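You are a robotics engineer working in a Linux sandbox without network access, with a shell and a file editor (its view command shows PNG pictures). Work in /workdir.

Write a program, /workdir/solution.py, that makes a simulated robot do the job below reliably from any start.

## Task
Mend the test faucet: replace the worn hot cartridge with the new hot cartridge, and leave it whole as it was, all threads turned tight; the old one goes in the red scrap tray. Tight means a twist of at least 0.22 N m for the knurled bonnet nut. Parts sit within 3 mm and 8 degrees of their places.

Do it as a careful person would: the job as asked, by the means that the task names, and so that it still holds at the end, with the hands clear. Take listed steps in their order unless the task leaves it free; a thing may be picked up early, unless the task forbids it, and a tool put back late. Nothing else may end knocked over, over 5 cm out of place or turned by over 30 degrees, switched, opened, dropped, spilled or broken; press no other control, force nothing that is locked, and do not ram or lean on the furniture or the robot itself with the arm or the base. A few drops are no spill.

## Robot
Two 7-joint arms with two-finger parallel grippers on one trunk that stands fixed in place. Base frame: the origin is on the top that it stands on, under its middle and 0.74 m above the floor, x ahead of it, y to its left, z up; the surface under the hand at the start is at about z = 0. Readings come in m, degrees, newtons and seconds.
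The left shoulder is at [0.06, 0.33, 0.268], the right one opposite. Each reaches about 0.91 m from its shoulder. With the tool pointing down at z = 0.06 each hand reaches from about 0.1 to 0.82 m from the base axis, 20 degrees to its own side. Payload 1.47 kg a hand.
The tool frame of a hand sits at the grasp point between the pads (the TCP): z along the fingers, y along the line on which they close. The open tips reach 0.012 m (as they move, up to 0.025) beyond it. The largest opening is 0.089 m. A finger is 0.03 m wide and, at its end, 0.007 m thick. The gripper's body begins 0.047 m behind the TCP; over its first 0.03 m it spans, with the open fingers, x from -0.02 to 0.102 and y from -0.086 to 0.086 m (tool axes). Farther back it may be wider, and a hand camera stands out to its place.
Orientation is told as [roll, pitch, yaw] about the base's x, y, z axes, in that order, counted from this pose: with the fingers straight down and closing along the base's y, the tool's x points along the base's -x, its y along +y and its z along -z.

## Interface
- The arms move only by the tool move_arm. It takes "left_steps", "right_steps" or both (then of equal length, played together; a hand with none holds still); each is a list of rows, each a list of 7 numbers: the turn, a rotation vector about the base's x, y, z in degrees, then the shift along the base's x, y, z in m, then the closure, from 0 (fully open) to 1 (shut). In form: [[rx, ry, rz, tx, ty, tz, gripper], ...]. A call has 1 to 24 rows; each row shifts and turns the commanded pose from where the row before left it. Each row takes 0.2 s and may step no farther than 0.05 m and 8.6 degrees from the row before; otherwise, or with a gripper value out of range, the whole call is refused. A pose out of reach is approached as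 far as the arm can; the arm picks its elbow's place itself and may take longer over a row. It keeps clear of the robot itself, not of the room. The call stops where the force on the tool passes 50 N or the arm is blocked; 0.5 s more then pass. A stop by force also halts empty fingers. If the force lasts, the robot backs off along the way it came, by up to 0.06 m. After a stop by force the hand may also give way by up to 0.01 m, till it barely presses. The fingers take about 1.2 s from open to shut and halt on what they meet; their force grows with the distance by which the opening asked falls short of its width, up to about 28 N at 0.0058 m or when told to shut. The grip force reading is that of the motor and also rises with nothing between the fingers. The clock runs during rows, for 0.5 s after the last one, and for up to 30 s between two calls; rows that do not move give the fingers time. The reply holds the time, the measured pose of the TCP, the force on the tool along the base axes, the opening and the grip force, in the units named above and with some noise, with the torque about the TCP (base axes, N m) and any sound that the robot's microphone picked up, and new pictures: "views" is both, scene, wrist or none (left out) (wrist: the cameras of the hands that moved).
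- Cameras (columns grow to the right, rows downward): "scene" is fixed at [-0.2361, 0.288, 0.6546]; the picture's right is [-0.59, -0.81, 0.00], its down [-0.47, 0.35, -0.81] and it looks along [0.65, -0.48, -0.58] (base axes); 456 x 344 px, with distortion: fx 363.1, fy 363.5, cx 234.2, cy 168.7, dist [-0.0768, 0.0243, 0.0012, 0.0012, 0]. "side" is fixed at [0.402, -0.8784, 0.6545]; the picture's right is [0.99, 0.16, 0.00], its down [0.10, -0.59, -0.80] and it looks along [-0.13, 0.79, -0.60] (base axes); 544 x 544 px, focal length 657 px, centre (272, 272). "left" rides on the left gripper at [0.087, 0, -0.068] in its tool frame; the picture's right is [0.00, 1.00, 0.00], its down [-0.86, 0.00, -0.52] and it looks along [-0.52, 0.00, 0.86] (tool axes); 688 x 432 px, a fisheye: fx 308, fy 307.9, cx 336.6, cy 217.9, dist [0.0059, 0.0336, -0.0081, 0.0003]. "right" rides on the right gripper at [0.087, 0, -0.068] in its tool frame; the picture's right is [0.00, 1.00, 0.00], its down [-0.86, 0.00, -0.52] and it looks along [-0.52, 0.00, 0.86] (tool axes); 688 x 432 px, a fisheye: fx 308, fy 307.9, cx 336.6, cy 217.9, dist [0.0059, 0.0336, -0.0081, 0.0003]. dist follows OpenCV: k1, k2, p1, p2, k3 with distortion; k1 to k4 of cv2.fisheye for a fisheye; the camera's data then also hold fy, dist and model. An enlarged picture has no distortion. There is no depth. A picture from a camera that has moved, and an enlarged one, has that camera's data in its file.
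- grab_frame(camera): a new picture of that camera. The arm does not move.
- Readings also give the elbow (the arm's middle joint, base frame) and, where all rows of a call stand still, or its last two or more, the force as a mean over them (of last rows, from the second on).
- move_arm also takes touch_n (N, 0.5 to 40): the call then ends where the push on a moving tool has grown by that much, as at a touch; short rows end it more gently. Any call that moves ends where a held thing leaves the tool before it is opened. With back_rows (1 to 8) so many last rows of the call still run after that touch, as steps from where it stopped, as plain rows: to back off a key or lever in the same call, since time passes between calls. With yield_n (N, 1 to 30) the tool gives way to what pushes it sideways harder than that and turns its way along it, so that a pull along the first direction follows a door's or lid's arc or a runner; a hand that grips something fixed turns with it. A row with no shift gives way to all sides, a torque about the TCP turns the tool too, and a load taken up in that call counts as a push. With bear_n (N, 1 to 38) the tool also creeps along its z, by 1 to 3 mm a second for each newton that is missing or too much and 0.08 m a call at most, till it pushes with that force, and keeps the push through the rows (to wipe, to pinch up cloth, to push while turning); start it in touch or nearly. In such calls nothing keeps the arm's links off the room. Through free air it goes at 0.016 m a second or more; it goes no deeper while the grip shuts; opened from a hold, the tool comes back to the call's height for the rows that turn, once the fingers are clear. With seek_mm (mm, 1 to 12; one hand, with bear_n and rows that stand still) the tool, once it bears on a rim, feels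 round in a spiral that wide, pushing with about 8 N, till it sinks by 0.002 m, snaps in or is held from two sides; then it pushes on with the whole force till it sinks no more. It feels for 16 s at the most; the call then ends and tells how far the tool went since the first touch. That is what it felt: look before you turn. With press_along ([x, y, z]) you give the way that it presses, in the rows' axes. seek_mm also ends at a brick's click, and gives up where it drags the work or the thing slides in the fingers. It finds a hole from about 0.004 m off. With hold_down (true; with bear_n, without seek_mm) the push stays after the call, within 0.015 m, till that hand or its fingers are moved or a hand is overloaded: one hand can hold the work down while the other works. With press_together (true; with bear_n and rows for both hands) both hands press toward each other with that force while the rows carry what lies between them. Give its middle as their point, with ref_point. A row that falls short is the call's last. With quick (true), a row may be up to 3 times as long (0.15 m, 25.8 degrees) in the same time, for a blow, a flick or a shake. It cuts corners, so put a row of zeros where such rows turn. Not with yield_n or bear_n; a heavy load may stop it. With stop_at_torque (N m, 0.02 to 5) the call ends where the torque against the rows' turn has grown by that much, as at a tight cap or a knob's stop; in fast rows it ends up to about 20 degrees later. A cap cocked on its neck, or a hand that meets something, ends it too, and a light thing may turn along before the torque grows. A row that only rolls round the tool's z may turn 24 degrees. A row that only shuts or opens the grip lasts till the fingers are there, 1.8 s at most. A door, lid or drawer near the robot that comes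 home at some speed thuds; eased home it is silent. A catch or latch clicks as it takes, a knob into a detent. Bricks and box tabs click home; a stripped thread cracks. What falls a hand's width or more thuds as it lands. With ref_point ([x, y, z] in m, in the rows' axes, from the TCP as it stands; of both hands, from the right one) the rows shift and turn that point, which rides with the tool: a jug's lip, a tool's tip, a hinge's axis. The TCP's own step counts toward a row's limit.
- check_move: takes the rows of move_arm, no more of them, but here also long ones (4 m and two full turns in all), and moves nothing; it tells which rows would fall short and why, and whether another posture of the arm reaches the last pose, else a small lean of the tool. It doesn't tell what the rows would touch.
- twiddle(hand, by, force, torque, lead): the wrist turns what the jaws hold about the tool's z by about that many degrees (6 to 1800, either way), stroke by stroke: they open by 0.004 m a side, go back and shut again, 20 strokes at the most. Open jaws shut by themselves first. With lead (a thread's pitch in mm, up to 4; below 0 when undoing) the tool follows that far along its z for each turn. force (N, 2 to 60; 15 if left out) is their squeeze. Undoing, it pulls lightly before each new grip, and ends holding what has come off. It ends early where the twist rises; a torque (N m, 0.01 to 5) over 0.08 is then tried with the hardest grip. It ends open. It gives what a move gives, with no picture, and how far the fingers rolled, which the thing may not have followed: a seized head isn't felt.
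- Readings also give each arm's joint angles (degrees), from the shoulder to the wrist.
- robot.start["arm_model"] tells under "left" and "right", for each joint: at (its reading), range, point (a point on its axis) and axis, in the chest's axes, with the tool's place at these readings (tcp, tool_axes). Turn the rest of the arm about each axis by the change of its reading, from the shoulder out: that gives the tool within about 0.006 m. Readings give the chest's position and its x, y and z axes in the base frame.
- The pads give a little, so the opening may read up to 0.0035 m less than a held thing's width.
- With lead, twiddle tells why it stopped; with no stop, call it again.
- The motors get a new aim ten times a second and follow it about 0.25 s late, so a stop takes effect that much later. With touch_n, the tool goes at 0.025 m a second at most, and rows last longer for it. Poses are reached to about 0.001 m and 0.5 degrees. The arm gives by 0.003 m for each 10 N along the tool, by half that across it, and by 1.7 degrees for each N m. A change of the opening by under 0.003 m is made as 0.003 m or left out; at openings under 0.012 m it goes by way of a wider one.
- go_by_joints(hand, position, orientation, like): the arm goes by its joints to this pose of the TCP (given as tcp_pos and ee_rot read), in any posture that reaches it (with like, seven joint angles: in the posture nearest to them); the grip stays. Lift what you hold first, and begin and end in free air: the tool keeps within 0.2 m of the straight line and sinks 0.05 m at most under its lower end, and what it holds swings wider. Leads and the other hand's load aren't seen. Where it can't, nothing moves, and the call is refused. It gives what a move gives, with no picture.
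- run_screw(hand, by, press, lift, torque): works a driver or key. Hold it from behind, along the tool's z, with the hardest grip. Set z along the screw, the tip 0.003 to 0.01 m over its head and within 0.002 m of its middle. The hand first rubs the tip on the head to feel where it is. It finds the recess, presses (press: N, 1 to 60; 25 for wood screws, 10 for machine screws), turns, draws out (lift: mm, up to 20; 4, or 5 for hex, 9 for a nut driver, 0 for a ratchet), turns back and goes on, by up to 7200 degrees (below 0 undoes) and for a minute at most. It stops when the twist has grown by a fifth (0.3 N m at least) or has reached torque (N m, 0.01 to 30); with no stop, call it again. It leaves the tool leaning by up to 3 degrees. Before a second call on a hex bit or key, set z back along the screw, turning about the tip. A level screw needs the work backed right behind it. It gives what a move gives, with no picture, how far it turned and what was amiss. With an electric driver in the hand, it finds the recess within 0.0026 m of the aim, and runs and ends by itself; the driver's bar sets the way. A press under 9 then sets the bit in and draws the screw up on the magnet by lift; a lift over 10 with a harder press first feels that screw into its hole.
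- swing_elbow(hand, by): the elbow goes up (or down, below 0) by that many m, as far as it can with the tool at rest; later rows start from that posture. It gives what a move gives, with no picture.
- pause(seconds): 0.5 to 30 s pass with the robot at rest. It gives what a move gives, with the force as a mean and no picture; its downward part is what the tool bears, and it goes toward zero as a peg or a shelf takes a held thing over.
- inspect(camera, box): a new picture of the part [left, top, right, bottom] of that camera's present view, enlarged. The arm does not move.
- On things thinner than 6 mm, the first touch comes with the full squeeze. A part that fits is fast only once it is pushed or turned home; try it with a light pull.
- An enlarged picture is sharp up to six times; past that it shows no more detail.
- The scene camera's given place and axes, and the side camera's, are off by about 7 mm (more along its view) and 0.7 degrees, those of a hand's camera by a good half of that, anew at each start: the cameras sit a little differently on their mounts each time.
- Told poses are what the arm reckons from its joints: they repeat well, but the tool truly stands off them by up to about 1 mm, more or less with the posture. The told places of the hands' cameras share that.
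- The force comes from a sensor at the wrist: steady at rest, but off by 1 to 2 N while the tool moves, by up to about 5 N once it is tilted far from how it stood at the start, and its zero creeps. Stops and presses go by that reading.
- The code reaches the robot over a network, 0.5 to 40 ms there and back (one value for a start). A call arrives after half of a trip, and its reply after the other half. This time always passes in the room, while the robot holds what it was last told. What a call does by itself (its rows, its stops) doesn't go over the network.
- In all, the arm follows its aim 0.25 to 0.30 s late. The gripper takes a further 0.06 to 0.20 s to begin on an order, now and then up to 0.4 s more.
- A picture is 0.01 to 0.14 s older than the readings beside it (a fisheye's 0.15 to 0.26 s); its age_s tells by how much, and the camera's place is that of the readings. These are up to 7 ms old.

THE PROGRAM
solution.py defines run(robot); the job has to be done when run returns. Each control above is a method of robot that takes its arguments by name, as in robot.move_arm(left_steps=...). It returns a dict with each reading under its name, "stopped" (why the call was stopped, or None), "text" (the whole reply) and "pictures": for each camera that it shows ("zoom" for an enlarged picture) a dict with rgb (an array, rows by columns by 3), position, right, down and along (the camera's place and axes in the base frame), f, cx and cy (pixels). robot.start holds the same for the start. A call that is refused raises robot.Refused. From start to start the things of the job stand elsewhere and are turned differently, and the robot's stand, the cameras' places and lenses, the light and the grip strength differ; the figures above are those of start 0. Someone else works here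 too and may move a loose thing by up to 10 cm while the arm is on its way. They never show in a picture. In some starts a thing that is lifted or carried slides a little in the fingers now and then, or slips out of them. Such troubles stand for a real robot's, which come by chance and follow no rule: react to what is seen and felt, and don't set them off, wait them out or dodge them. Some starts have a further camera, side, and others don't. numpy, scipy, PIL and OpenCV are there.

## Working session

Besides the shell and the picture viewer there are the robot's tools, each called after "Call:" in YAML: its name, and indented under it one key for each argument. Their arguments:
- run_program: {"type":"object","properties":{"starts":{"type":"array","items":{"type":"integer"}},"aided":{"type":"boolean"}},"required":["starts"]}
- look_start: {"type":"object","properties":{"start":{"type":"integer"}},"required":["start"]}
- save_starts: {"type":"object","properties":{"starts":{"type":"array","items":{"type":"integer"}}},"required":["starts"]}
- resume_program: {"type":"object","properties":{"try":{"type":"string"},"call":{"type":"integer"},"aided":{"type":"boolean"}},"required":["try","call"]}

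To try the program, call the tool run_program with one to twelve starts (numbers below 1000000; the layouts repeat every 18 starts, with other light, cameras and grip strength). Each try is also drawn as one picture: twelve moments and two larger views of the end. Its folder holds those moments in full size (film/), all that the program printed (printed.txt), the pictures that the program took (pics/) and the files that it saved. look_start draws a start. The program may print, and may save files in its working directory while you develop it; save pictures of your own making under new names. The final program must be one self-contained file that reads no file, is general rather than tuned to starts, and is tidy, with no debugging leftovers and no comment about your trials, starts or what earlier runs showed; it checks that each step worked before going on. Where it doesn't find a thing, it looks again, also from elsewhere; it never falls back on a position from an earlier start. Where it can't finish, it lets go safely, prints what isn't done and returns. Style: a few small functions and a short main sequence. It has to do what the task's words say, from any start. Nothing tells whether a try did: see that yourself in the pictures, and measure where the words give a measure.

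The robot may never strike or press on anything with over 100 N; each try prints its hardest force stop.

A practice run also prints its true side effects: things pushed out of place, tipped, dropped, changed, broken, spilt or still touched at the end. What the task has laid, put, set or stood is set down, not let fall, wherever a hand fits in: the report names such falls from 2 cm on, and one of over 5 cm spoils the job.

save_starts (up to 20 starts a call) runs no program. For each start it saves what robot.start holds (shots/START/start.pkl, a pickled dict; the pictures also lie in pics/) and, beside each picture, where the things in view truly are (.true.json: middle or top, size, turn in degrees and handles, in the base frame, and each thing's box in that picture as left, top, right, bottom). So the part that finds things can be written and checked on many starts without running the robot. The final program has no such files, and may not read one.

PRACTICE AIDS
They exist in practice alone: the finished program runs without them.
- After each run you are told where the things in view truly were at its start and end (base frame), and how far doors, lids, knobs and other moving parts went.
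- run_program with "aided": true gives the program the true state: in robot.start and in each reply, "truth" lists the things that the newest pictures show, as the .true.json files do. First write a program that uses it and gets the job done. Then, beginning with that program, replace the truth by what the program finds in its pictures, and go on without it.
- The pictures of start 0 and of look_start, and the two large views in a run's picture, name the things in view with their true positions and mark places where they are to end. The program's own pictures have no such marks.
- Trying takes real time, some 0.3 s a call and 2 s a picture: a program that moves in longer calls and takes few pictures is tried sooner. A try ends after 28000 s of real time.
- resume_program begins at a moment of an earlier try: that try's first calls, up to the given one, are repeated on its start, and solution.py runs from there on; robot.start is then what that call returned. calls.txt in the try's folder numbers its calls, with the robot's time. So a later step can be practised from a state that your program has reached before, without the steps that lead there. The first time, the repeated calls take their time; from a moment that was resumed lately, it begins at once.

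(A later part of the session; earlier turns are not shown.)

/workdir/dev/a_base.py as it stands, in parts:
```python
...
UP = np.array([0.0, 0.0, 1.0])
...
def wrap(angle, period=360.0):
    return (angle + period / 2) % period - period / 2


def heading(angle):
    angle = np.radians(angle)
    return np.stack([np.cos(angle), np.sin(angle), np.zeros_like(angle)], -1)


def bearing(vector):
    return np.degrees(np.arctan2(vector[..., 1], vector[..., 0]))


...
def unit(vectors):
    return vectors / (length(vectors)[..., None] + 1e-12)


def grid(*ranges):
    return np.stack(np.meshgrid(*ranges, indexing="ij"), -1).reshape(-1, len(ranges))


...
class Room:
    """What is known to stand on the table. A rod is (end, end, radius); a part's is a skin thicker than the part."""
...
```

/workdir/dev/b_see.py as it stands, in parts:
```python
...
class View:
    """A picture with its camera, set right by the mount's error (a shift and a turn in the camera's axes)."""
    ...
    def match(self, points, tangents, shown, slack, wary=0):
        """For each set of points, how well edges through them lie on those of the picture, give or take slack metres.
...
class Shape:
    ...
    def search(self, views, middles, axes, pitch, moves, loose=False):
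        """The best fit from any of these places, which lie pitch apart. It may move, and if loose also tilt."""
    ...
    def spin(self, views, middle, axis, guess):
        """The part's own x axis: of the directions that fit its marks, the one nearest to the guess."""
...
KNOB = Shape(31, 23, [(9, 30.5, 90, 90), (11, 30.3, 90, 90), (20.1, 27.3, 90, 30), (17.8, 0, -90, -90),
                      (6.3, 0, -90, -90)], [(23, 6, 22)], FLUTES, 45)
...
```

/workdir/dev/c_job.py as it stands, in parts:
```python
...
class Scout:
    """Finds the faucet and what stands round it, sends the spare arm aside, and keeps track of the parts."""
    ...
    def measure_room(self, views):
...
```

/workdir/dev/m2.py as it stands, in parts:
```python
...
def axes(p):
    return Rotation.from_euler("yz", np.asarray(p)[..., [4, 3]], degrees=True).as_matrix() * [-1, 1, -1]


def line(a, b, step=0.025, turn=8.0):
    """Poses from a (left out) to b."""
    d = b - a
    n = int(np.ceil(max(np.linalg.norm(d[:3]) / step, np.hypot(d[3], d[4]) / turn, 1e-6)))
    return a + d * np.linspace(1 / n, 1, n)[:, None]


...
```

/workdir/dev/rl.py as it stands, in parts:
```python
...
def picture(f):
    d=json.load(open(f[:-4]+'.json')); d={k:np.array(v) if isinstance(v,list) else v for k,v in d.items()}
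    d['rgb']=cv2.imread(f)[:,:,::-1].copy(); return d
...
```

Call:
run_program:
  starts: [200,201,202,203,204,205,206,207,208,209,210,211]
  aided: false

```text
start 200: the program ran to its end; ended at 440 s after 311 calls; force stops 0; side effects: none; picture: runs/026_start200/film.png
truly, at the start (base frame, m): hot cartridge middle [0.564, 0.25, 0.028], turned 35.0 degrees; trim sleeve middle [0.453, 0.212, 0.048], turned -135.0 degrees; trim sleeve middle [0.311, 0.071, 0.048], turned -135.0 degrees; hot knob middle [0.453, 0.212, 0.092], turned -135.0 degrees; cold knob middle [0.311, 0.071, 0.092], turned -135.0 degrees; red scrap tray top [0.141, -0.014, 0.004], turned -135.0 degrees; leaflet middle [0.561, 0.006, 0.133], turned -131.0 degrees
truly, at the end (base frame, m): hot cartridge middle [0.452, 0.212, 0.062], turned 44.0 degrees; trim sleeve middle [0.452, 0.212, 0.048], turned -135.0 degrees; trim sleeve middle [0.311, 0.071, 0.048], turned -135.0 degrees; hot knob middle [0.453, 0.212, 0.092], turned -136.0 degrees; cold knob middle [0.311, 0.071, 0.092], turned -135.0 degrees; worn hot cartridge middle [0.14, -0.013, 0.032], turned -150.0 degrees; red scrap tray top [0.141, -0.014, 0.004], turned -135.0 degrees; leaflet middle [0.561, 0.006, 0.133], turned -131.0 degrees
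The faucet is mended.

start 201: the program ran to its end; ended at 503 s after 348 calls; force stops 0; side effects: none; picture: runs/026_start201/film.png
truly, at the start (base frame, m): hot cartridge middle [0.244, 0.082, 0.028], turned 55.0 degrees; trim sleeve middle [0.283, -0.042, 0.048], turned -45.0 degrees; trim sleeve middle [0.424, -0.184, 0.048], turned -45.0 degrees; hot knob middle [0.283, -0.042, 0.092], turned -45.0 degrees; cold knob middle [0.424, -0.184, 0.092], turned -45.0 degrees; red scrap tray top [0.509, -0.353, 0.004], turned -45.0 degrees; leaflet middle [0.5, 0.022, 0.133], turned -44.0 degrees; red scrap tray middle [0.509, -0.353, 0.011], turned -45.0 degrees
truly, at the end (base frame, m): hot cartridge middle [0.283, -0.042, 0.062], turned 135.0 degrees; trim sleeve middle [0.283, -0.043, 0.048], turned -45.0 degrees; trim sleeve middle [0.424, -0.184, 0.048], turned -45.0 degrees; hot knob middle [0.283, -0.042, 0.092], turned -45.0 degrees; cold knob middle [0.424, -0.184, 0.092], turned -45.0 degrees; worn hot cartridge middle [0.509, -0.355, 0.032], turned -90.0 degrees; red scrap tray top [0.509, -0.353, 0.004], turned -45.0 degrees; leaflet middle [0.5, 0.022, 0.133], turned -44.0 degrees; faucet grease tin middle [0.184, 0.495, 0.02], turned -45.0 degrees
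With the bonnet nut: stopped in row 6 (right hand): the held thing left the tool; the commanded pose is now the measured one.
The faucet is mended.

start 202: the program ran to its end; ended at 526 s after 373 calls; force stops 0; side effects: none; picture: runs/026_start202/film.png
truly, at the start (base frame, m): hot cartridge middle [0.158, -0.249, 0.028], turned -60.0 degrees; trim sleeve middle [0.212, 0.028, 0.048], turned -45.0 degrees; trim sleeve middle [0.354, -0.113, 0.048], turned -45.0 degrees; hot knob middle [0.212, 0.028, 0.092], turned -45.0 degrees; cold knob middle [0.354, -0.113, 0.092], turned -45.0 degrees; red scrap tray top [0.439, -0.283, 0.004], turned -45.0 degrees; leaflet middle [0.516, -0.023, 0.133], turned -43.0 degrees; red scrap tray middle [0.439, -0.283, 0.011], turned -45.0 degrees
truly, at the end (base frame, m): hot cartridge middle [0.212, 0.028, 0.062], turned -44.0 degrees; trim sleeve middle [0.211, 0.028, 0.048], turned -45.0 degrees; trim sleeve middle [0.354, -0.113, 0.048], turned -45.0 degrees; hot knob middle [0.212, 0.028, 0.092], turned -45.0 degrees; cold knob middle [0.354, -0.113, 0.092], turned -45.0 degrees; worn hot cartridge middle [0.439, -0.282, 0.032], turned -61.0 degrees; red scrap tray top [0.439, -0.283, 0.004], turned -45.0 degrees; leaflet middle [0.516, -0.023, 0.133], turned -43.0 degrees
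The faucet is mended.

start 203: the program ran to its end; ended at 521 s after 362 calls; force stops 0; side effects: none; picture: runs/026_start203/film.png
truly, at the start (base frame, m): hot cartridge middle [0.031, -0.184, 0.028], turned 68.0 degrees; trim sleeve middle [0.27, -0.13, 0.048], turned -90.0 degrees; trim sleeve middle [0.27, -0.33, 0.048], turned -90.0 degrees; hot knob middle [0.27, -0.13, 0.092], turned -90.0 degrees; cold knob middle [0.27, -0.33, 0.092], turned -90.0 degrees; red scrap tray top [0.21, -0.51, 0.004], turned -90.0 degrees; leaflet middle [0.5, -0.362, 0.133], turned -94.0 degrees
truly, at the end (base frame, m): hot cartridge middle [0.271, -0.13, 0.062], turned 89.0 degrees; trim sleeve middle [0.27, -0.13, 0.048], turned -90.0 degrees; trim sleeve middle [0.27, -0.33, 0.048], turned -90.0 degrees; hot knob middle [0.27, -0.13, 0.092], turned -90.0 degrees; cold knob middle [0.27, -0.33, 0.092], turned -90.0 degrees; worn hot cartridge middle [0.213, -0.511, 0.032], turned -150.0 degrees; red scrap tray top [0.21, -0.51, 0.004], turned -90.0 degrees; leaflet middle [0.5, -0.362, 0.133], turned -94.0 degrees
The faucet is mended.

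start 204: the program ran to its end; ended at 437 s after 303 calls; force stops 0; side effects: none; picture: runs/026_start204/film.png
truly, at the start (base frame, m): hot cartridge middle [0.175, 0.115, 0.028], turned 110.0 degrees; trim sleeve middle [0.247, -0.007, 0.048], turned -45.0 degrees; trim sleeve middle [0.389, -0.148, 0.048], turned -45.0 degrees; hot knob middle [0.247, -0.007, 0.092], turned -45.0 degrees; cold knob middle [0.389, -0.148, 0.092], turned -45.0 degrees; red scrap tray top [0.474, -0.318, 0.004], turned -45.0 degrees; red scrap tray middle [0.474, -0.318, 0.011], turned -45.0 degrees; leaflet middle [0.526, 0.109, 0.133], turned -52.0 degrees
truly, at the end (base frame, m): hot cartridge middle [0.247, -0.007, 0.062], turned 135.0 degrees; trim sleeve middle [0.248, -0.007, 0.048], turned -44.0 degrees; trim sleeve middle [0.389, -0.148, 0.048], turned -45.0 degrees; hot knob middle [0.247, -0.007, 0.092], turned -45.0 degrees; cold knob middle [0.389, -0.148, 0.092], turned -45.0 degrees; worn hot cartridge middle [0.476, -0.316, 0.032], turned -89.0 degrees; red scrap tray top [0.474, -0.318, 0.004], turned -45.0 degrees; leaflet middle [0.526, 0.109, 0.133], turned -52.0 degrees; faucet grease tin middle [0.148, 0.53, 0.02], turned -45.0 degrees
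The faucet is mended.

start 205: the program ran to its end; ended at 539 s after 352 calls; force stops 0; side effects: none; picture: runs/026_start205/film.png
truly, at the start (base frame, m): hot cartridge middle [0.088, -0.22, 0.028], turned 66.0 degrees; trim sleeve middle [0.27, -0.13, 0.048], turned -90.0 degrees; trim sleeve middle [0.27, -0.33, 0.048], turned -90.0 degrees; hot knob middle [0.27, -0.13, 0.092], turned -90.0 degrees; cold knob middle [0.27, -0.33, 0.092], turned -90.0 degrees; red scrap tray top [0.21, -0.51, 0.004], turned -90.0 degrees; leaflet middle [0.472, -0.332, 0.133], turned -95.0 degrees; red scrap tray middle [0.21, -0.51, 0.011], turned -90.0 degrees
truly, at the end (base frame, m): hot cartridge middle [0.269, -0.13, 0.062], turned 90.0 degrees; trim sleeve middle [0.269, -0.13, 0.048], turned -88.0 degrees; trim sleeve middle [0.27, -0.33, 0.048], turned -90.0 degrees; hot knob middle [0.27, -0.13, 0.092], turned -90.0 degrees; cold knob middle [0.27, -0.33, 0.092], turned -90.0 degrees; worn hot cartridge middle [0.211, -0.511, 0.032], turned -150.0 degrees; red scrap tray top [0.21, -0.51, 0.004], turned -90.0 degrees; leaflet middle [0.472, -0.332, 0.133], turned -95.0 degrees
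The faucet is mended.

start 206: the program ran to its end; ended at 765 s after 524 calls; force stops 0; side effects: none; picture: runs/026_start206/film.png
truly, at the start (base frame, m): hot cartridge middle [0.096, -0.204, 0.028], turned 9.0 degrees; trim sleeve middle [0.177, -0.007, 0.048], turned -45.0 degrees; trim sleeve middle [0.318, -0.148, 0.048], turned -45.0 degrees; hot knob middle [0.177, -0.007, 0.092], turned -45.0 degrees; cold knob middle [0.318, -0.148, 0.092], turned -45.0 degrees; red scrap tray top [0.403, -0.318, 0.004], turned -45.0 degrees; leaflet middle [0.493, 0.03, 0.133], turned -41.0 degrees; red scrap tray middle [0.403, -0.318, 0.011], turned -45.0 degrees
truly, at the end (base frame, m): hot cartridge middle [0.178, -0.007, 0.062], turned 135.0 degrees; trim sleeve middle [0.176, -0.007, 0.048], turned -44.0 degrees; trim sleeve middle [0.318, -0.148, 0.048], turned -45.0 degrees; hot knob middle [0.177, -0.007, 0.092], turned -141.0 degrees; cold knob middle [0.318, -0.148, 0.092], turned -45.0 degrees; worn hot cartridge middle [0.404, -0.318, 0.032], turned -90.0 degrees; red scrap tray top [0.403, -0.318, 0.004], turned -45.0 degrees; leaflet middle [0.493, 0.03, 0.133], turned -41.0 degrees
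With the knob: stopped in row 1 (right hand): the held thing left the tool; the commanded pose is now the measured one.
With the knob: stopped in row 1 (right hand): the held thing left the tool; the commanded pose is now the measured one.
The faucet is mended.

start 207: the program ran to its end; ended at 553 s after 368 calls; force stops 0; side effects: none; picture: runs/026_start207/film.png
truly, at the start (base frame, m): hot cartridge middle [0.439, 0.314, 0.028], turned -169.0 degrees; trim sleeve middle [0.453, 0.212, 0.048], turned -135.0 degrees; trim sleeve middle [0.311, 0.071, 0.048], turned -135.0 degrees; hot knob middle [0.453, 0.212, 0.092], turned -135.0 degrees; cold knob middle [0.311, 0.071, 0.092], turned -135.0 degrees; red scrap tray top [0.141, -0.014, 0.004], turned -135.0 degrees; leaflet middle [0.613, -0.02, 0.133], turned -140.0 degrees
truly, at the end (base frame, m): hot cartridge middle [0.453, 0.212, 0.062], turned -137.0 degrees; trim sleeve middle [0.451, 0.212, 0.048], turned -136.0 degrees; trim sleeve middle [0.311, 0.071, 0.048], turned -135.0 degrees; knurled bonnet nut middle [0.453, 0.212, 0.051], turned -132.0 degrees; hot knob middle [0.453, 0.212, 0.092], turned -135.0 degrees; cold knob middle [0.311, 0.071, 0.092], turned -135.0 degrees; worn hot cartridge middle [0.14, -0.013, 0.032], turned -150.0 degrees; red scrap tray top [0.141, -0.014, 0.004], turned -135.0 degrees; leaflet middle [0.613, -0.02, 0.133], turned -140.0 degrees
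With the bonnet nut: the fingers did not close on it.
The faucet is mended.

start 208: the program ran to its end; ended at 501 s after 333 calls; force stops 0; side effects: none; picture: runs/026_start208/film.png
truly, at the start (base frame, m): hot cartridge middle [0.156, -0.254, 0.028], turned -19.0 degrees; trim sleeve middle [0.247, -0.007, 0.048], turned -45.0 degrees; trim sleeve middle [0.389, -0.148, 0.048], turned -45.0 degrees; hot knob middle [0.247, -0.007, 0.092], turned -45.0 degrees; cold knob middle [0.389, -0.148, 0.092], turned -45.0 degrees; red scrap tray top [0.474, -0.318, 0.004], turned -45.0 degrees; leaflet middle [0.493, 0.06, 0.133], turned -36.0 degrees; red scrap tray middle [0.474, -0.318, 0.011], turned -45.0 degrees
truly, at the end (base frame, m): hot cartridge middle [0.247, -0.008, 0.062], turned 135.0 degrees; trim sleeve middle [0.248, -0.007, 0.048], turned -44.0 degrees; trim sleeve middle [0.389, -0.148, 0.048], turned -45.0 degrees; hot knob middle [0.247, -0.007, 0.092], turned -47.0 degrees; cold knob middle [0.389, -0.148, 0.092], turned -45.0 degrees; worn hot cartridge middle [0.472, -0.317, 0.032], turned -89.0 degrees; red scrap tray top [0.474, -0.318, 0.004], turned -45.0 degrees; leaflet middle [0.493, 0.06, 0.133], turned -36.0 degrees; faucet grease tin middle [0.148, 0.53, 0.02], turned -45.0 degrees
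The faucet is mended.

start 209: the program ran to its end; ended at 457 s after 327 calls; force stops 0; side effects: none; picture: runs/026_start209/film.png
truly, at the start (base frame, m): hot cartridge middle [0.503, 0.462, 0.028], turned 55.0 degrees; trim sleeve middle [0.453, 0.212, 0.048], turned -135.0 degrees; cold cartridge middle [0.311, 0.071, 0.062], turned -135.0 degrees; trim sleeve middle [0.311, 0.071, 0.048], turned -135.0 degrees; hot knob middle [0.453, 0.212, 0.092], turned -135.0 degrees; cold knob middle [0.311, 0.071, 0.092], turned -135.0 degrees; worn hot cartridge middle [0.453, 0.212, 0.062], turned -135.0 degrees; red scrap tray top [0.141, -0.014, 0.004], turned -135.0 degrees; leaflet middle [0.573, -0.053, 0.133], turned -132.0 degrees; red scrap tray middle [0.141, -0.014, 0.011], turned -135.0 degrees
truly, at the end (base frame, m): hot cartridge middle [0.453, 0.213, 0.062], turned 45.0 degrees; trim sleeve middle [0.452, 0.213, 0.048], turned -133.0 degrees; cold cartridge middle [0.311, 0.071, 0.062], turned -135.0 degrees; trim sleeve middle [0.311, 0.071, 0.048], turned -135.0 degrees; hot knob middle [0.453, 0.212, 0.092], turned -136.0 degrees; cold knob middle [0.311, 0.071, 0.092], turned -135.0 degrees; worn hot cartridge middle [0.142, -0.015, 0.032], turned -151.0 degrees; red scrap tray top [0.141, -0.014, 0.004], turned -135.0 degrees; leaflet middle [0.573, -0.053, 0.133], turned -132.0 degrees
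The faucet is mended.

start 210: the program ran to its end; ended at 480 s after 314 calls; force stops 0; side effects: none; picture: runs/026_start210/film.png
truly, at the start (base frame, m): hot cartridge middle [0.271, -0.248, 0.028], turned 152.0 degrees; trim sleeve middle [0.212, -0.042, 0.048], turned -45.0 degrees; trim sleeve middle [0.354, -0.184, 0.048], turned -45.0 degrees; hot knob middle [0.212, -0.042, 0.092], turned -45.0 degrees; cold knob middle [0.354, -0.184, 0.092], turned -45.0 degrees; red scrap tray top [0.439, -0.353, 0.004], turned -45.0 degrees; leaflet middle [0.54, -0.024, 0.133], turned -48.0 degrees; red scrap tray middle [0.439, -0.353, 0.011], turned -45.0 degrees
truly, at the end (base frame, m): hot cartridge middle [0.212, -0.043, 0.062], turned -45.0 degrees; trim sleeve middle [0.211, -0.042, 0.048], turned -45.0 degrees; trim sleeve middle [0.354, -0.184, 0.048], turned -45.0 degrees; hot knob middle [0.212, -0.042, 0.092], turned -45.0 degrees; cold knob middle [0.354, -0.184, 0.092], turned -45.0 degrees; worn hot cartridge middle [0.441, -0.352, 0.032], turned -89.0 degrees; red scrap tray top [0.439, -0.353, 0.004], turned -45.0 degrees; leaflet middle [0.54, -0.024, 0.133], turned -48.0 degrees
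The faucet is mended.

start 211: the program ran to its end; ended at 505 s after 324 calls; force stops 0; side effects: none; picture: runs/026_start211/film.png
truly, at the start (base frame, m): hot cartridge middle [0.177, -0.101, 0.028], turned 37.0 degrees; trim sleeve middle [0.283, -0.042, 0.048], turned -45.0 degrees; trim sleeve middle [0.424, -0.184, 0.048], turned -45.0 degrees; hot knob middle [0.283, -0.042, 0.092], turned -45.0 degrees; cold knob middle [0.424, -0.184, 0.092], turned -45.0 degrees; red scrap tray top [0.509, -0.353, 0.004], turned -45.0 degrees; leaflet middle [0.583, -0.051, 0.133], turned -55.0 degrees
truly, at the end (base frame, m): hot cartridge middle [0.282, -0.042, 0.062], turned 136.0 degrees; trim sleeve middle [0.282, -0.042, 0.048], turned -45.0 degrees; trim sleeve middle [0.424, -0.184, 0.048], turned -45.0 degrees; hot knob middle [0.283, -0.042, 0.092], turned -45.0 degrees; cold knob middle [0.424, -0.184, 0.092], turned -45.0 degrees; worn hot cartridge middle [0.51, -0.356, 0.032], turned -90.0 degrees; red scrap tray top [0.509, -0.353, 0.004], turned -45.0 degrees; leaflet middle [0.583, -0.051, 0.133], turned -55.0 degrees; faucet grease tin middle [0.184, 0.495, 0.02], turned -45.0 degrees
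The faucet is mended.
```

```bash
cd /workdir/runs; head -c 1500 026_start206/calls.txt; echo; ls 026_start206/pics | grep png | tr '\n' ' '; echo; grep -n -i "left the tool" 026_start206/calls.txt | cut -c1-200
```

```text
1 0.9 s check_move
2 5.3 s move_arm
3 6.2 s move_arm
4 7.4 s swing_elbow
5 7.5 s check_move
6 12.8 s move_arm
7 18.1 s move_arm
8 19.1 s move_arm
9 19.1 s grab_frame
10 19.1 s check_move
11 21.1 s move_arm
12 22.0 s move_arm
13 22.1 s grab_frame
14 22.1 s check_move
15 25.0 s move_arm
16 26.0 s move_arm
17 26.0 s grab_frame
18 27.1 s swing_elbow
19 27.1 s check_move
20 29.4 s move_arm
21 30.4 s move_arm
22 30.4 s grab_frame
23 35.6 s check_move
24 40.4 s move_arm
25 41.3 s move_arm
26 41.3 s inspect
27 41.5 s check_move
28 44.2 s move_arm
29 45.2 s move_arm
30 45.2 s inspect
31 48.5 s move_arm
32 48.5 s check_move
33 53.9 s move_arm
34 54.8 s move_arm
35 54.9 s inspect
36 55.8 s move_arm
37 58.7 s move_arm
38 60.1 s move_arm
39 62.1 s move_arm
40 63.5 s move_arm
41 64.8 s move_arm
42 65.2 s check_move
43 67.3 s move_arm
44 67.9 s move_arm
45 69.1 s move_arm
46 70.8 s move_arm
47 72.5 s move_arm
48 72.7 s check_move
49 74.0 s move_arm
50 75.0 s move_arm
51 75.0 s inspect
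52 75.1 s check_move
53 78.7 s move_arm
54 79.6 s move_arm
55 79.6 s inspect
56 82.8 s move_arm
57 82.9 s check_move
58 88.3 s move_arm
59 89.2 s move_arm
60 89.3 s grab_frame
61 90.3 s swing_elbow
62 90.3 s check_move
63 92.2 s move_arm
64 93.2 s move_arm
65 93.2 s grab_frame
66 93.2 s check_move
67 96.2 s move_arm
68 97.1 s move_arm
69 97.2 s grab_frame
70 97.2 s check_move
71 99.5 s move_arm
72 100.5 s move_arm
73 100.5 s grab_frame
74 103.0 s check_move
75 105.4 s move_arm
76 106.3 s move_arm
77 106.4 s in
000_left.png 000_right.png 000_scene.png 000_side.png 012_right.png 016_right.png 021_right.png 027_right.png 033_zoom.png 037_zoom.png 044_zoom.png 063_zoom.png 068_zoom.png 074_right.png 079_right.png 084_right.png 088_right.png 093_zoom.png 098_zoom.png 103_zoom.png 107_zoom.png 112_zoom.png 116_zoom.png 121_zoom.png 126_zoom.png 130_zoom.png 136_zoom.png 142_zoom.png 147_zoom.png 152_zoom.png 158_zoom.png 162_zoom.png 169_zoom.png 174_zoom.png 194_zoom.png 199_zoom.png 203_zoom.png 207_zoom.png 214_right.png 218_right.png 223_right.png 228_right.png 235_zoom.png 239_zoom.png 243_zoom.png 247_zoom.png 252_zoom.png 256_zoom.png 260_zoom.png 265_zoom.png 271_zoom.png 288_zoom.png 293_zoom.png 362_zoom.png 369_zoom.png 379_right.png 389_zoom.png 393_right.png 398_zoom.png 415_zoom.png 421_zoom.png 433_zoom.png 440_zoom.png 445_zoom.png 457_zoom.png 513_zoom.png 518_zoom.png 529_zoom.png 537_zoom.png 543_zoom.png 555_zoom.png 574_zoom.png 
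```

View /workdir/runs/026_start206/film.png

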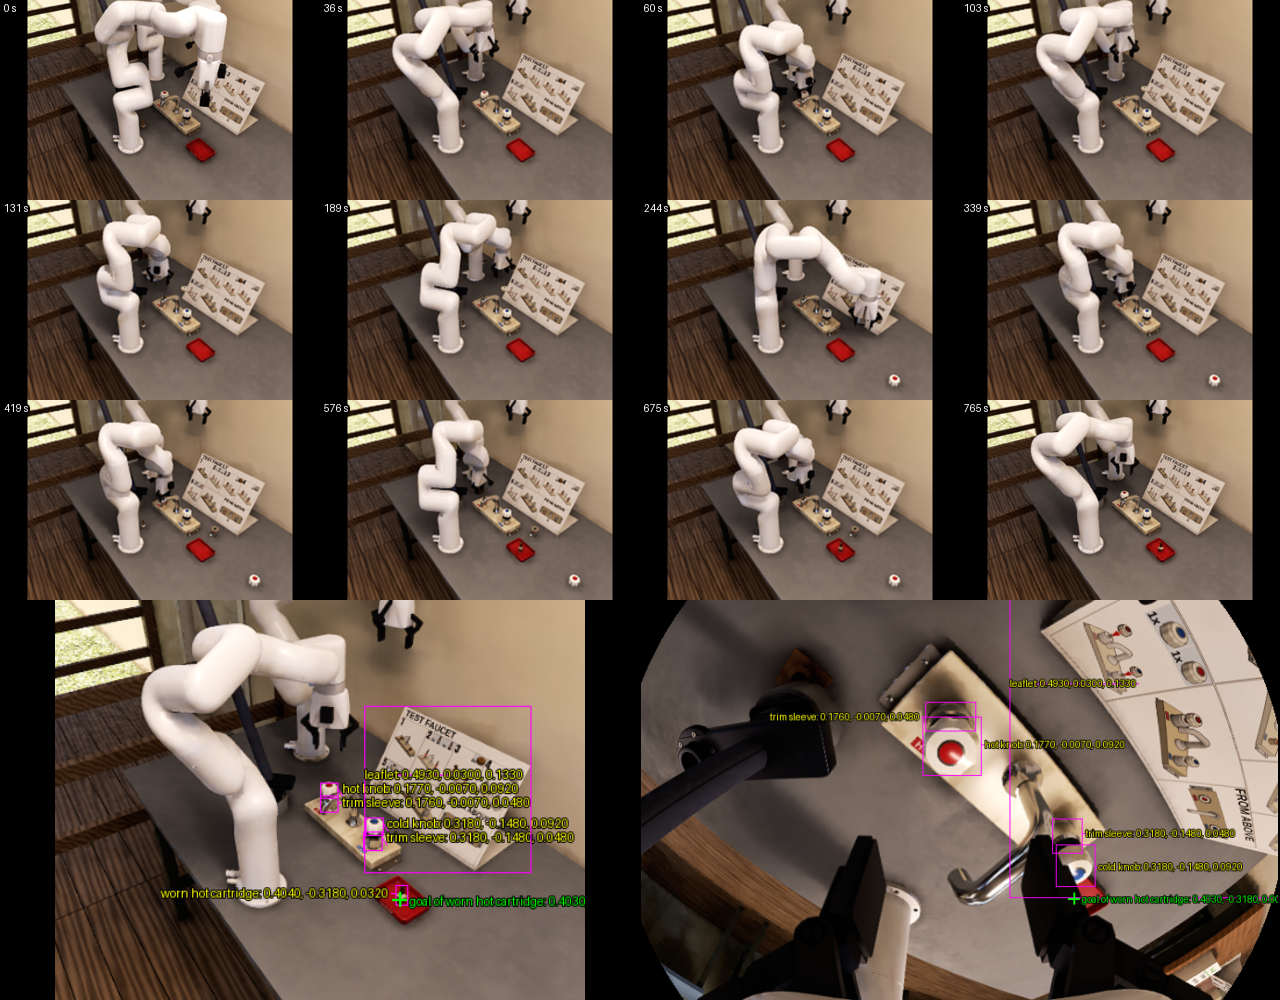

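View /workdir/runs/026_start207/film.png

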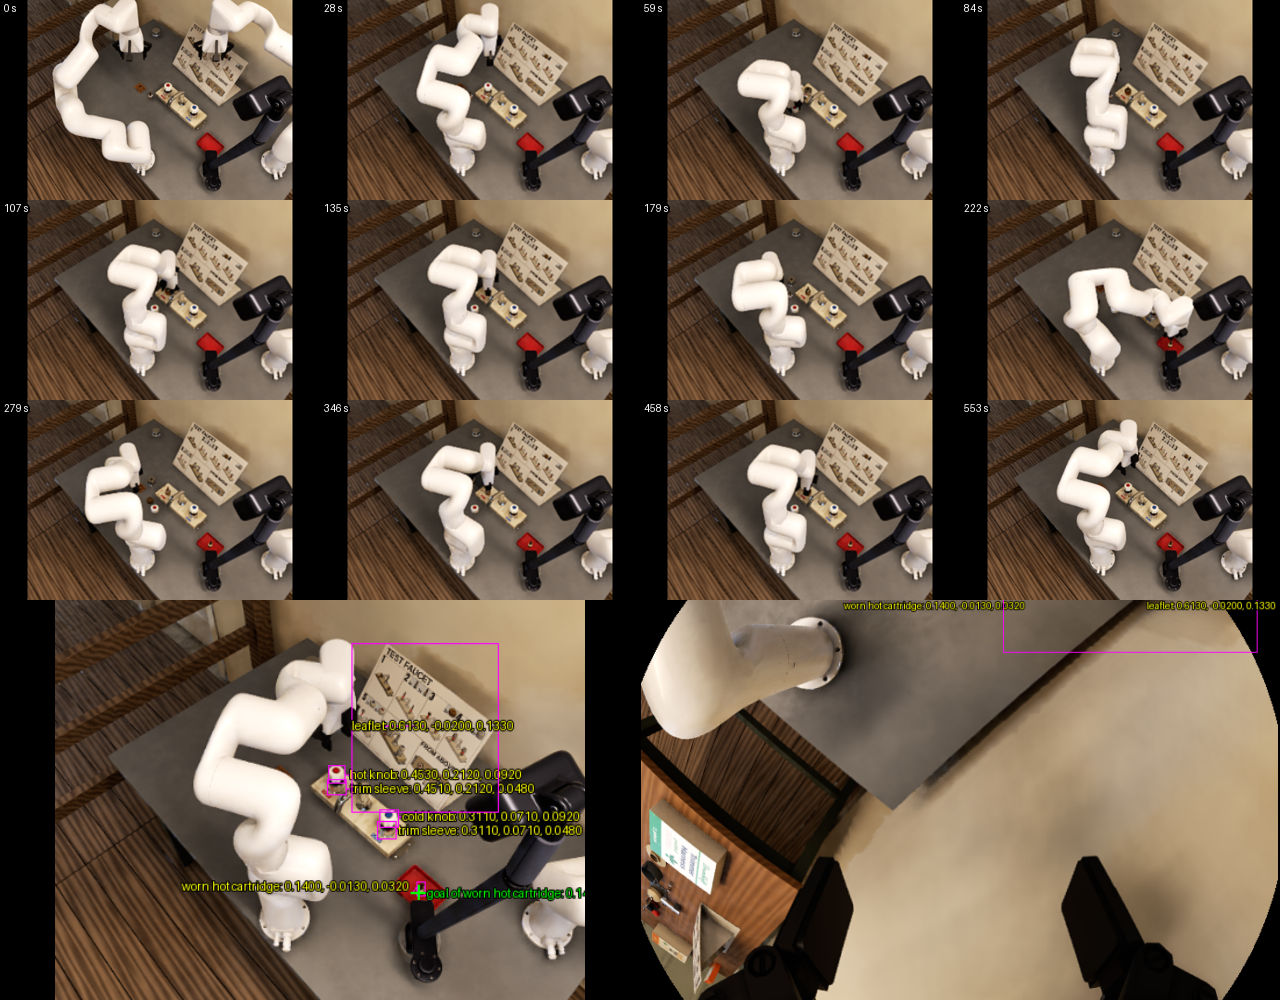

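```bash
cd /workdir; cat mont.py | head -20; ls runs/026_start207/pics | grep png | tr '\n' ' '; python - <<'EOF'
import cv2,numpy as np
def sheet(run,names,out):
    ims=[]
    for n in names:
        im=cv2.imread(f'/workdir/runs/{run}/pics/{n}.png'); im=cv2.resize(im,(400,400)); cv2.putText(im,n,(5,20),0,0.6,(0,255,0),2); ims.append(im)
    while len(ims)%3: ims.append(0*ims[0])
    cv2.imwrite(out,np.vstack([np.hstack(ims[i:i+3]) for i in range(0,len(ims),3)]))
sheet('026_start206',['044_zoom','288_zoom','293_zoom','543_zoom','555_zoom','574_zoom'],'/tmp/k206.png')
EOF
awk 'NR>=180' runs/026_start207/calls.txt | awk '{printf "%s:%s:%s ",$1,$2,substr($4,1,2)}'
```

```text
import sys,cv2,numpy as np
def mont(files,cols,out,scale=1.0,labels=None):
    ims=[cv2.imread(f) if isinstance(f,str) else f for f in files]
    ims=[cv2.resize(i,None,fx=scale,fy=scale,interpolation=cv2.INTER_AREA if scale<1 else cv2.INTER_CUBIC) for i in ims]
    h=max(i.shape[0] for i in ims);w=max(i.shape[1] for i in ims)
    rows=(len(ims)+cols-1)//cols
    M=np.zeros((rows*h,cols*w,3),np.uint8)
    for k,i in enumerate(ims):
        r,c=divmod(k,cols);M[r*h:r*h+i.shape[0],c*w:c*w+i.shape[1]]=i
        l=labels[k] if labels else (files[k][-28:] if isinstance(files[k],str) else str(k))
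        cv2.putText(M,l,(c*w+3,r*h+14),cv2.FONT_HERSHEY_SIMPLEX,0.45,(0,255,0),1)
    cv2.imwrite(out,M)
if __name__=='__main__':
    mont(sys.argv[4:],int(sys.argv[2]),sys.argv[1],float(sys.argv[3]))
000_left.png 000_right.png 000_scene.png 000_side.png 010_left.png 014_left.png 019_left.png 023_left.png 028_zoom.png 033_zoom.png 039_zoom.png 057_zoom.png 063_zoom.png 082_zoom.png 088_zoom.png 161_zoom.png 167_zoom.png 178_left.png 190_zoom.png 195_left.png 200_zoom.png 213_zoom.png 220_zoom.png 226_zoom.png 238_zoom.png 242_zoom.png 250_left.png 255_left.png 260_left.png 265_left.png 269_zoom.png 273_zoom.png 280_zoom.png 291_zoom.png 351_zoom.png 356_zoom.png 366_zoom.png 376_zoom.png 382_zoom.png 392_zoom.png 413_zoom.png 180:246.9:mo 181:246.9:in 182:248.8:mo 183:251.8:mo 184:253.2:mo 185:254.4:mo 186:255.2:mo 187:256.1:mo 188:256.1:in 189:257.7:mo 190:257.9:ch 191:262.4:mo 192:263.4:mo 193:263.4:in 194:264.4:mo 195:267.3:mo 196:268.7:mo 197:270.5:mo 198:271.6:mo 199:273.4:mo 200:279.3:mo 201:279.4:ch 202:280.6:mo 203:281.6:mo 204:281.6:in 205:281.7:ch 206:283.9:mo 207:284.8:mo 208:284.8:in 209:288.1:mo 210:288.9:sw 211:289.0:ch 212:294.3:mo 213:297.1:mo 214:298.1:mo 215:298.1:gr 216:299.1:sw 217:299.1:ch 218:302.1:mo 219:303.0:mo 220:303.1:gr 221:303.9:sw 222:303.9:ch 223:306.9:mo 224:307.9:mo 225:307.9:gr 226:307.9:ch 227:310.3:mo 228:311.2:mo 229:311.2:gr 230:313.8:ch 231:317.0:mo 232:318.0:mo 233:318.0:in 234:318.1:ch 235:320.4:mo 236:321.4:mo 237:321.4:in 238:325.2:mo 239:326.1:sw 240:326.2:ch 241:328.2:mo 242:329.2:mo 243:329.2:in 244:330.1:mo 245:333.1:mo 246:334.5:mo 247:336.1:mo 248:337.4:mo 249:339.4:mo 250:340.2:sw 251:340.3:ch 252:343.1:mo 253:344.8:mo 254:344.8:in 255:346.2:mo 256:349.6:mo 257:368.7:mo 258:369.8:mo 259:371.1:mo 260:371.9:mo 261:373.4:mo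 262:376.8:mo 263:378.4:mo 264:380.1:mo 265:381.5:mo 266:384.9:mo 267:386.5:mo 268:388.2:mo 269:389.8:mo 270:394.0:mo 271:395.7:mo 272:397.5:mo 273:399.1:mo 274:402.8:mo 275:404.6:mo 276:406.4:mo 277:408.3:mo 278:412.1:mo 279:413.6:mo 280:415.4:mo 281:417.0:mo 282:420.9:mo 283:423.1:mo 284:425.0:mo 285:426.6:mo 286:429.9:mo 287:431.9:mo 288:433.7:mo 289:435.3:mo 290:438.2:mo 291:439.8:mo 292:441.6:mo 293:442.9:mo 294:446.7:mo 295:448.9:mo 296:450.7:mo 297:452.0:mo 298:453.2:mo 299:454.0:mo 300:454.8:mo 301:455.5:mo 302:456.3:mo 303:457.1:mo 304:458.4:mo 305:459.6:mo 306:460.9:mo 307:461.9:mo 308:461.9:in 309:463.2:mo 310:463.4:ch 311:466.4:mo 312:467.3:mo 313:467.4:in 314:468.4:mo 315:471.3:mo 316:472.7:mo 317:474.3:mo 318:475.6:mo 319:477.6:mo 320:477.6:ch 321:479.8:mo 322:480.8:mo 323:480.8:in 324:482.2:mo 325:486.7:mo 326:505.5:mo 327:506.5:mo 328:507.8:mo 329:509.0:mo 330:509.8:mo 331:510.7:mo 332:510.7:in 333:511.9:mo 334:512.0:ch 335:513.9:mo 336:514.9:mo 337:514.9:in 338:515.8:mo 339:518.8:mo 340:520.1:mo 341:521.7:mo 342:523.1:mo 343:525.0:mo 344:525.1:ch 345:527.2:mo 346:528.1:mo 347:528.1:in 348:529.5:mo 349:530.9:mo 350:534.0:mo 351:535.0:mo 352:536.4:mo 353:537.5:mo 354:539.3:mo 355:540.5:mo 356:542.5:mo 357:543.3:mo 358:544.0:mo 359:544.8:mo 360:545.6:mo 361:546.3:mo 362:547.1:mo 363:548.1:mo 364:549.8:mo 365:550.8:mo 366:551.8:mo 367:551.8:in 368:553.3:mo 
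```

View /tmp/k206.png

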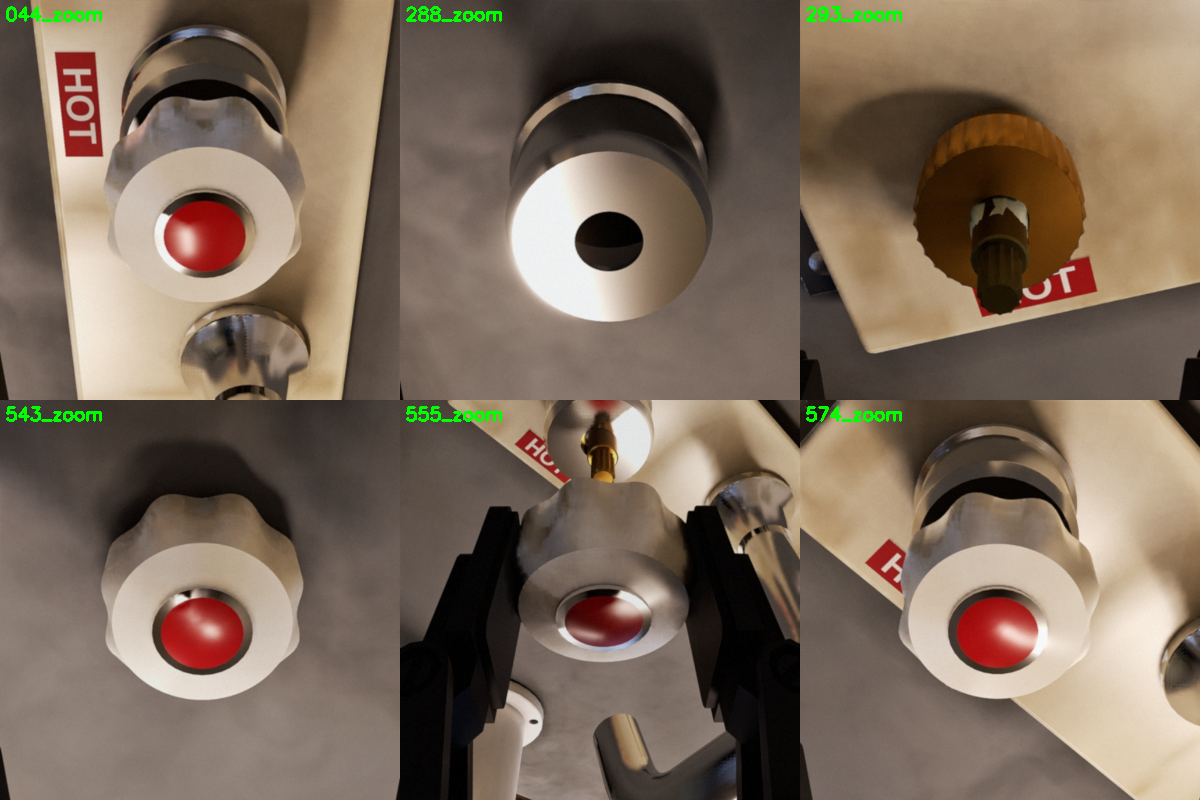

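```bash
cd /workdir/dev; cat > t35.py <<'EOF'
from rl import *
run='026_start206'
P=lambda n:picture(f'/workdir/runs/{run}/pics/{n}.png')
V=[View(P(n)) for n in('012_right','016_right','021_right','027_right')]
sc=Scout.__new__(Scout); sc.room=Room(); import types; sc.eye=types.SimpleNamespace(); sc.elsewhere=lambda:[]
sc.measure_room(V); mount=sc.eye.mount
def curve(v,middle,axis,guess):
    self=KNOB; turns=np.arange(-22.5,22.5,1.5)
    xs=Rotation.from_rotvec(np.outer(turns,axis),degrees=True).apply(guess)
    frames=np.stack([xs,np.cross(axis,xs),np.broadcast_to(axis,xs.shape)],1)
    starts,ends=(np.concatenate([line[part] for line in self.marks]) for part in(slice(-1),slice(1,None)))
    points=middle+((starts+ends)/2000-UP*self.height/2)@frames; tangents=unit(ends-starts)@frames
    normals=(unit(starts*[1,1,0])+0.6*UP*(starts[:,2:]>20))@frames
    return v.match(points,tangents,normals@unit(v.eye-middle)>-0.3,0.0002)
for n,z in(('044_zoom',.0925),('543_zoom',.0155),('555_zoom',None),('574_zoom',.0925)):
    v=View(P(n),mount); ray=unit(v.axes.T@[(v.tones.shape[1]/2-v.picture['cx']),(v.tones.shape[0]/2-v.picture['cy']),v.focus])
    far=(z-v.eye[2])/ray[2] if z else 0.125
    c=v.eye+far*ray
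    m,ax,s=KNOB.search([v],c+grid(*[np.arange(-.01,.0101,.002)]*3),UP,0.002,np.eye(3))
    x=KNOB.spin([v],m,UP,heading(0)); told=bearing(np.array(v.picture['right']))
    print(n,m,s.round(2),'spin',bearing(x).round(1),'cam right',told.round(1),'rel',wrap(bearing(x)-told,45).round(1)); print('   ',curve(v,m,UP,heading(0)).round(2))
EOF
python t35.py; cat ../runs/026_start206/pics/543_zoom.json
```

```text
faucet merit 0.51 (array([ 0.172, -0.006,  0.   ]), np.float64(-44.99999999999999))
cal 7 rms 0.60 [0.3 2.2 3.4] [ 0.34 -0.03 -0.01]
room [ 0.1768 -0.0073  0.    ] -44.9484719841477 leaflet [0.204 0.156 0.   ] tray [ 0.3754 -0.058   0.    ] bare 1132
044_zoom [ 0.1775 -0.0063  0.0932] 0.68 spin 0.0 cam right 45.0 rel 0.0
    [0.03 0.03 0.04 0.04 0.05 0.05 0.04 0.04 0.04 0.05 0.07 0.1  0.13 0.18 0.24 0.28 0.25 0.19 0.13 0.1  0.08 0.07 0.06 0.06 0.05 0.05 0.05 0.05 0.04 0.04]
543_zoom [ 0.6418 -0.4619  0.0166] 0.74 spin 1.0 cam right 0.5 rel 0.5
    [0.05 0.05 0.05 0.05 0.05 0.06 0.06 0.07 0.08 0.09 0.11 0.12 0.15 0.18 0.25 0.34 0.37 0.31 0.21 0.17 0.13 0.11 0.1  0.08 0.07 0.06 0.06 0.05 0.05 0.05]
555_zoom [ 0.1784 -0.0051  0.1372] 0.55 spin -5.0 cam right -0.0 rel -5.0
    [0.03 0.03 0.03 0.03 0.04 0.05 0.05 0.06 0.08 0.11 0.14 0.15 0.15 0.11 0.07 0.05 0.04 0.03 0.04 0.04 0.04 0.04 0.04 0.04 0.05 0.05 0.04 0.04 0.04 0.03]
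574_zoom [ 0.1777 -0.007   0.0935] 0.73 spin -6.0 cam right 0.0 rel -6.0
    [0.05 0.06 0.06 0.06 0.08 0.09 0.12 0.14 0.17 0.23 0.29 0.34 0.29 0.22 0.16 0.14 0.12 0.1  0.08 0.07 0.06 0.06 0.05 0.05 0.05 0.04 0.05 0.05 0.06 0.05]
{"position": [0.6406, -0.3764, 0.1709], "right": [0.9999, 0.009, -0.0036], "down": [0.0096, -0.8545, 0.5193], "along": [0.0016, -0.5193, -0.8546], "f": 1261.2, "cx": 344.1, "cy": 421.6, "age_s": 0.219}
```

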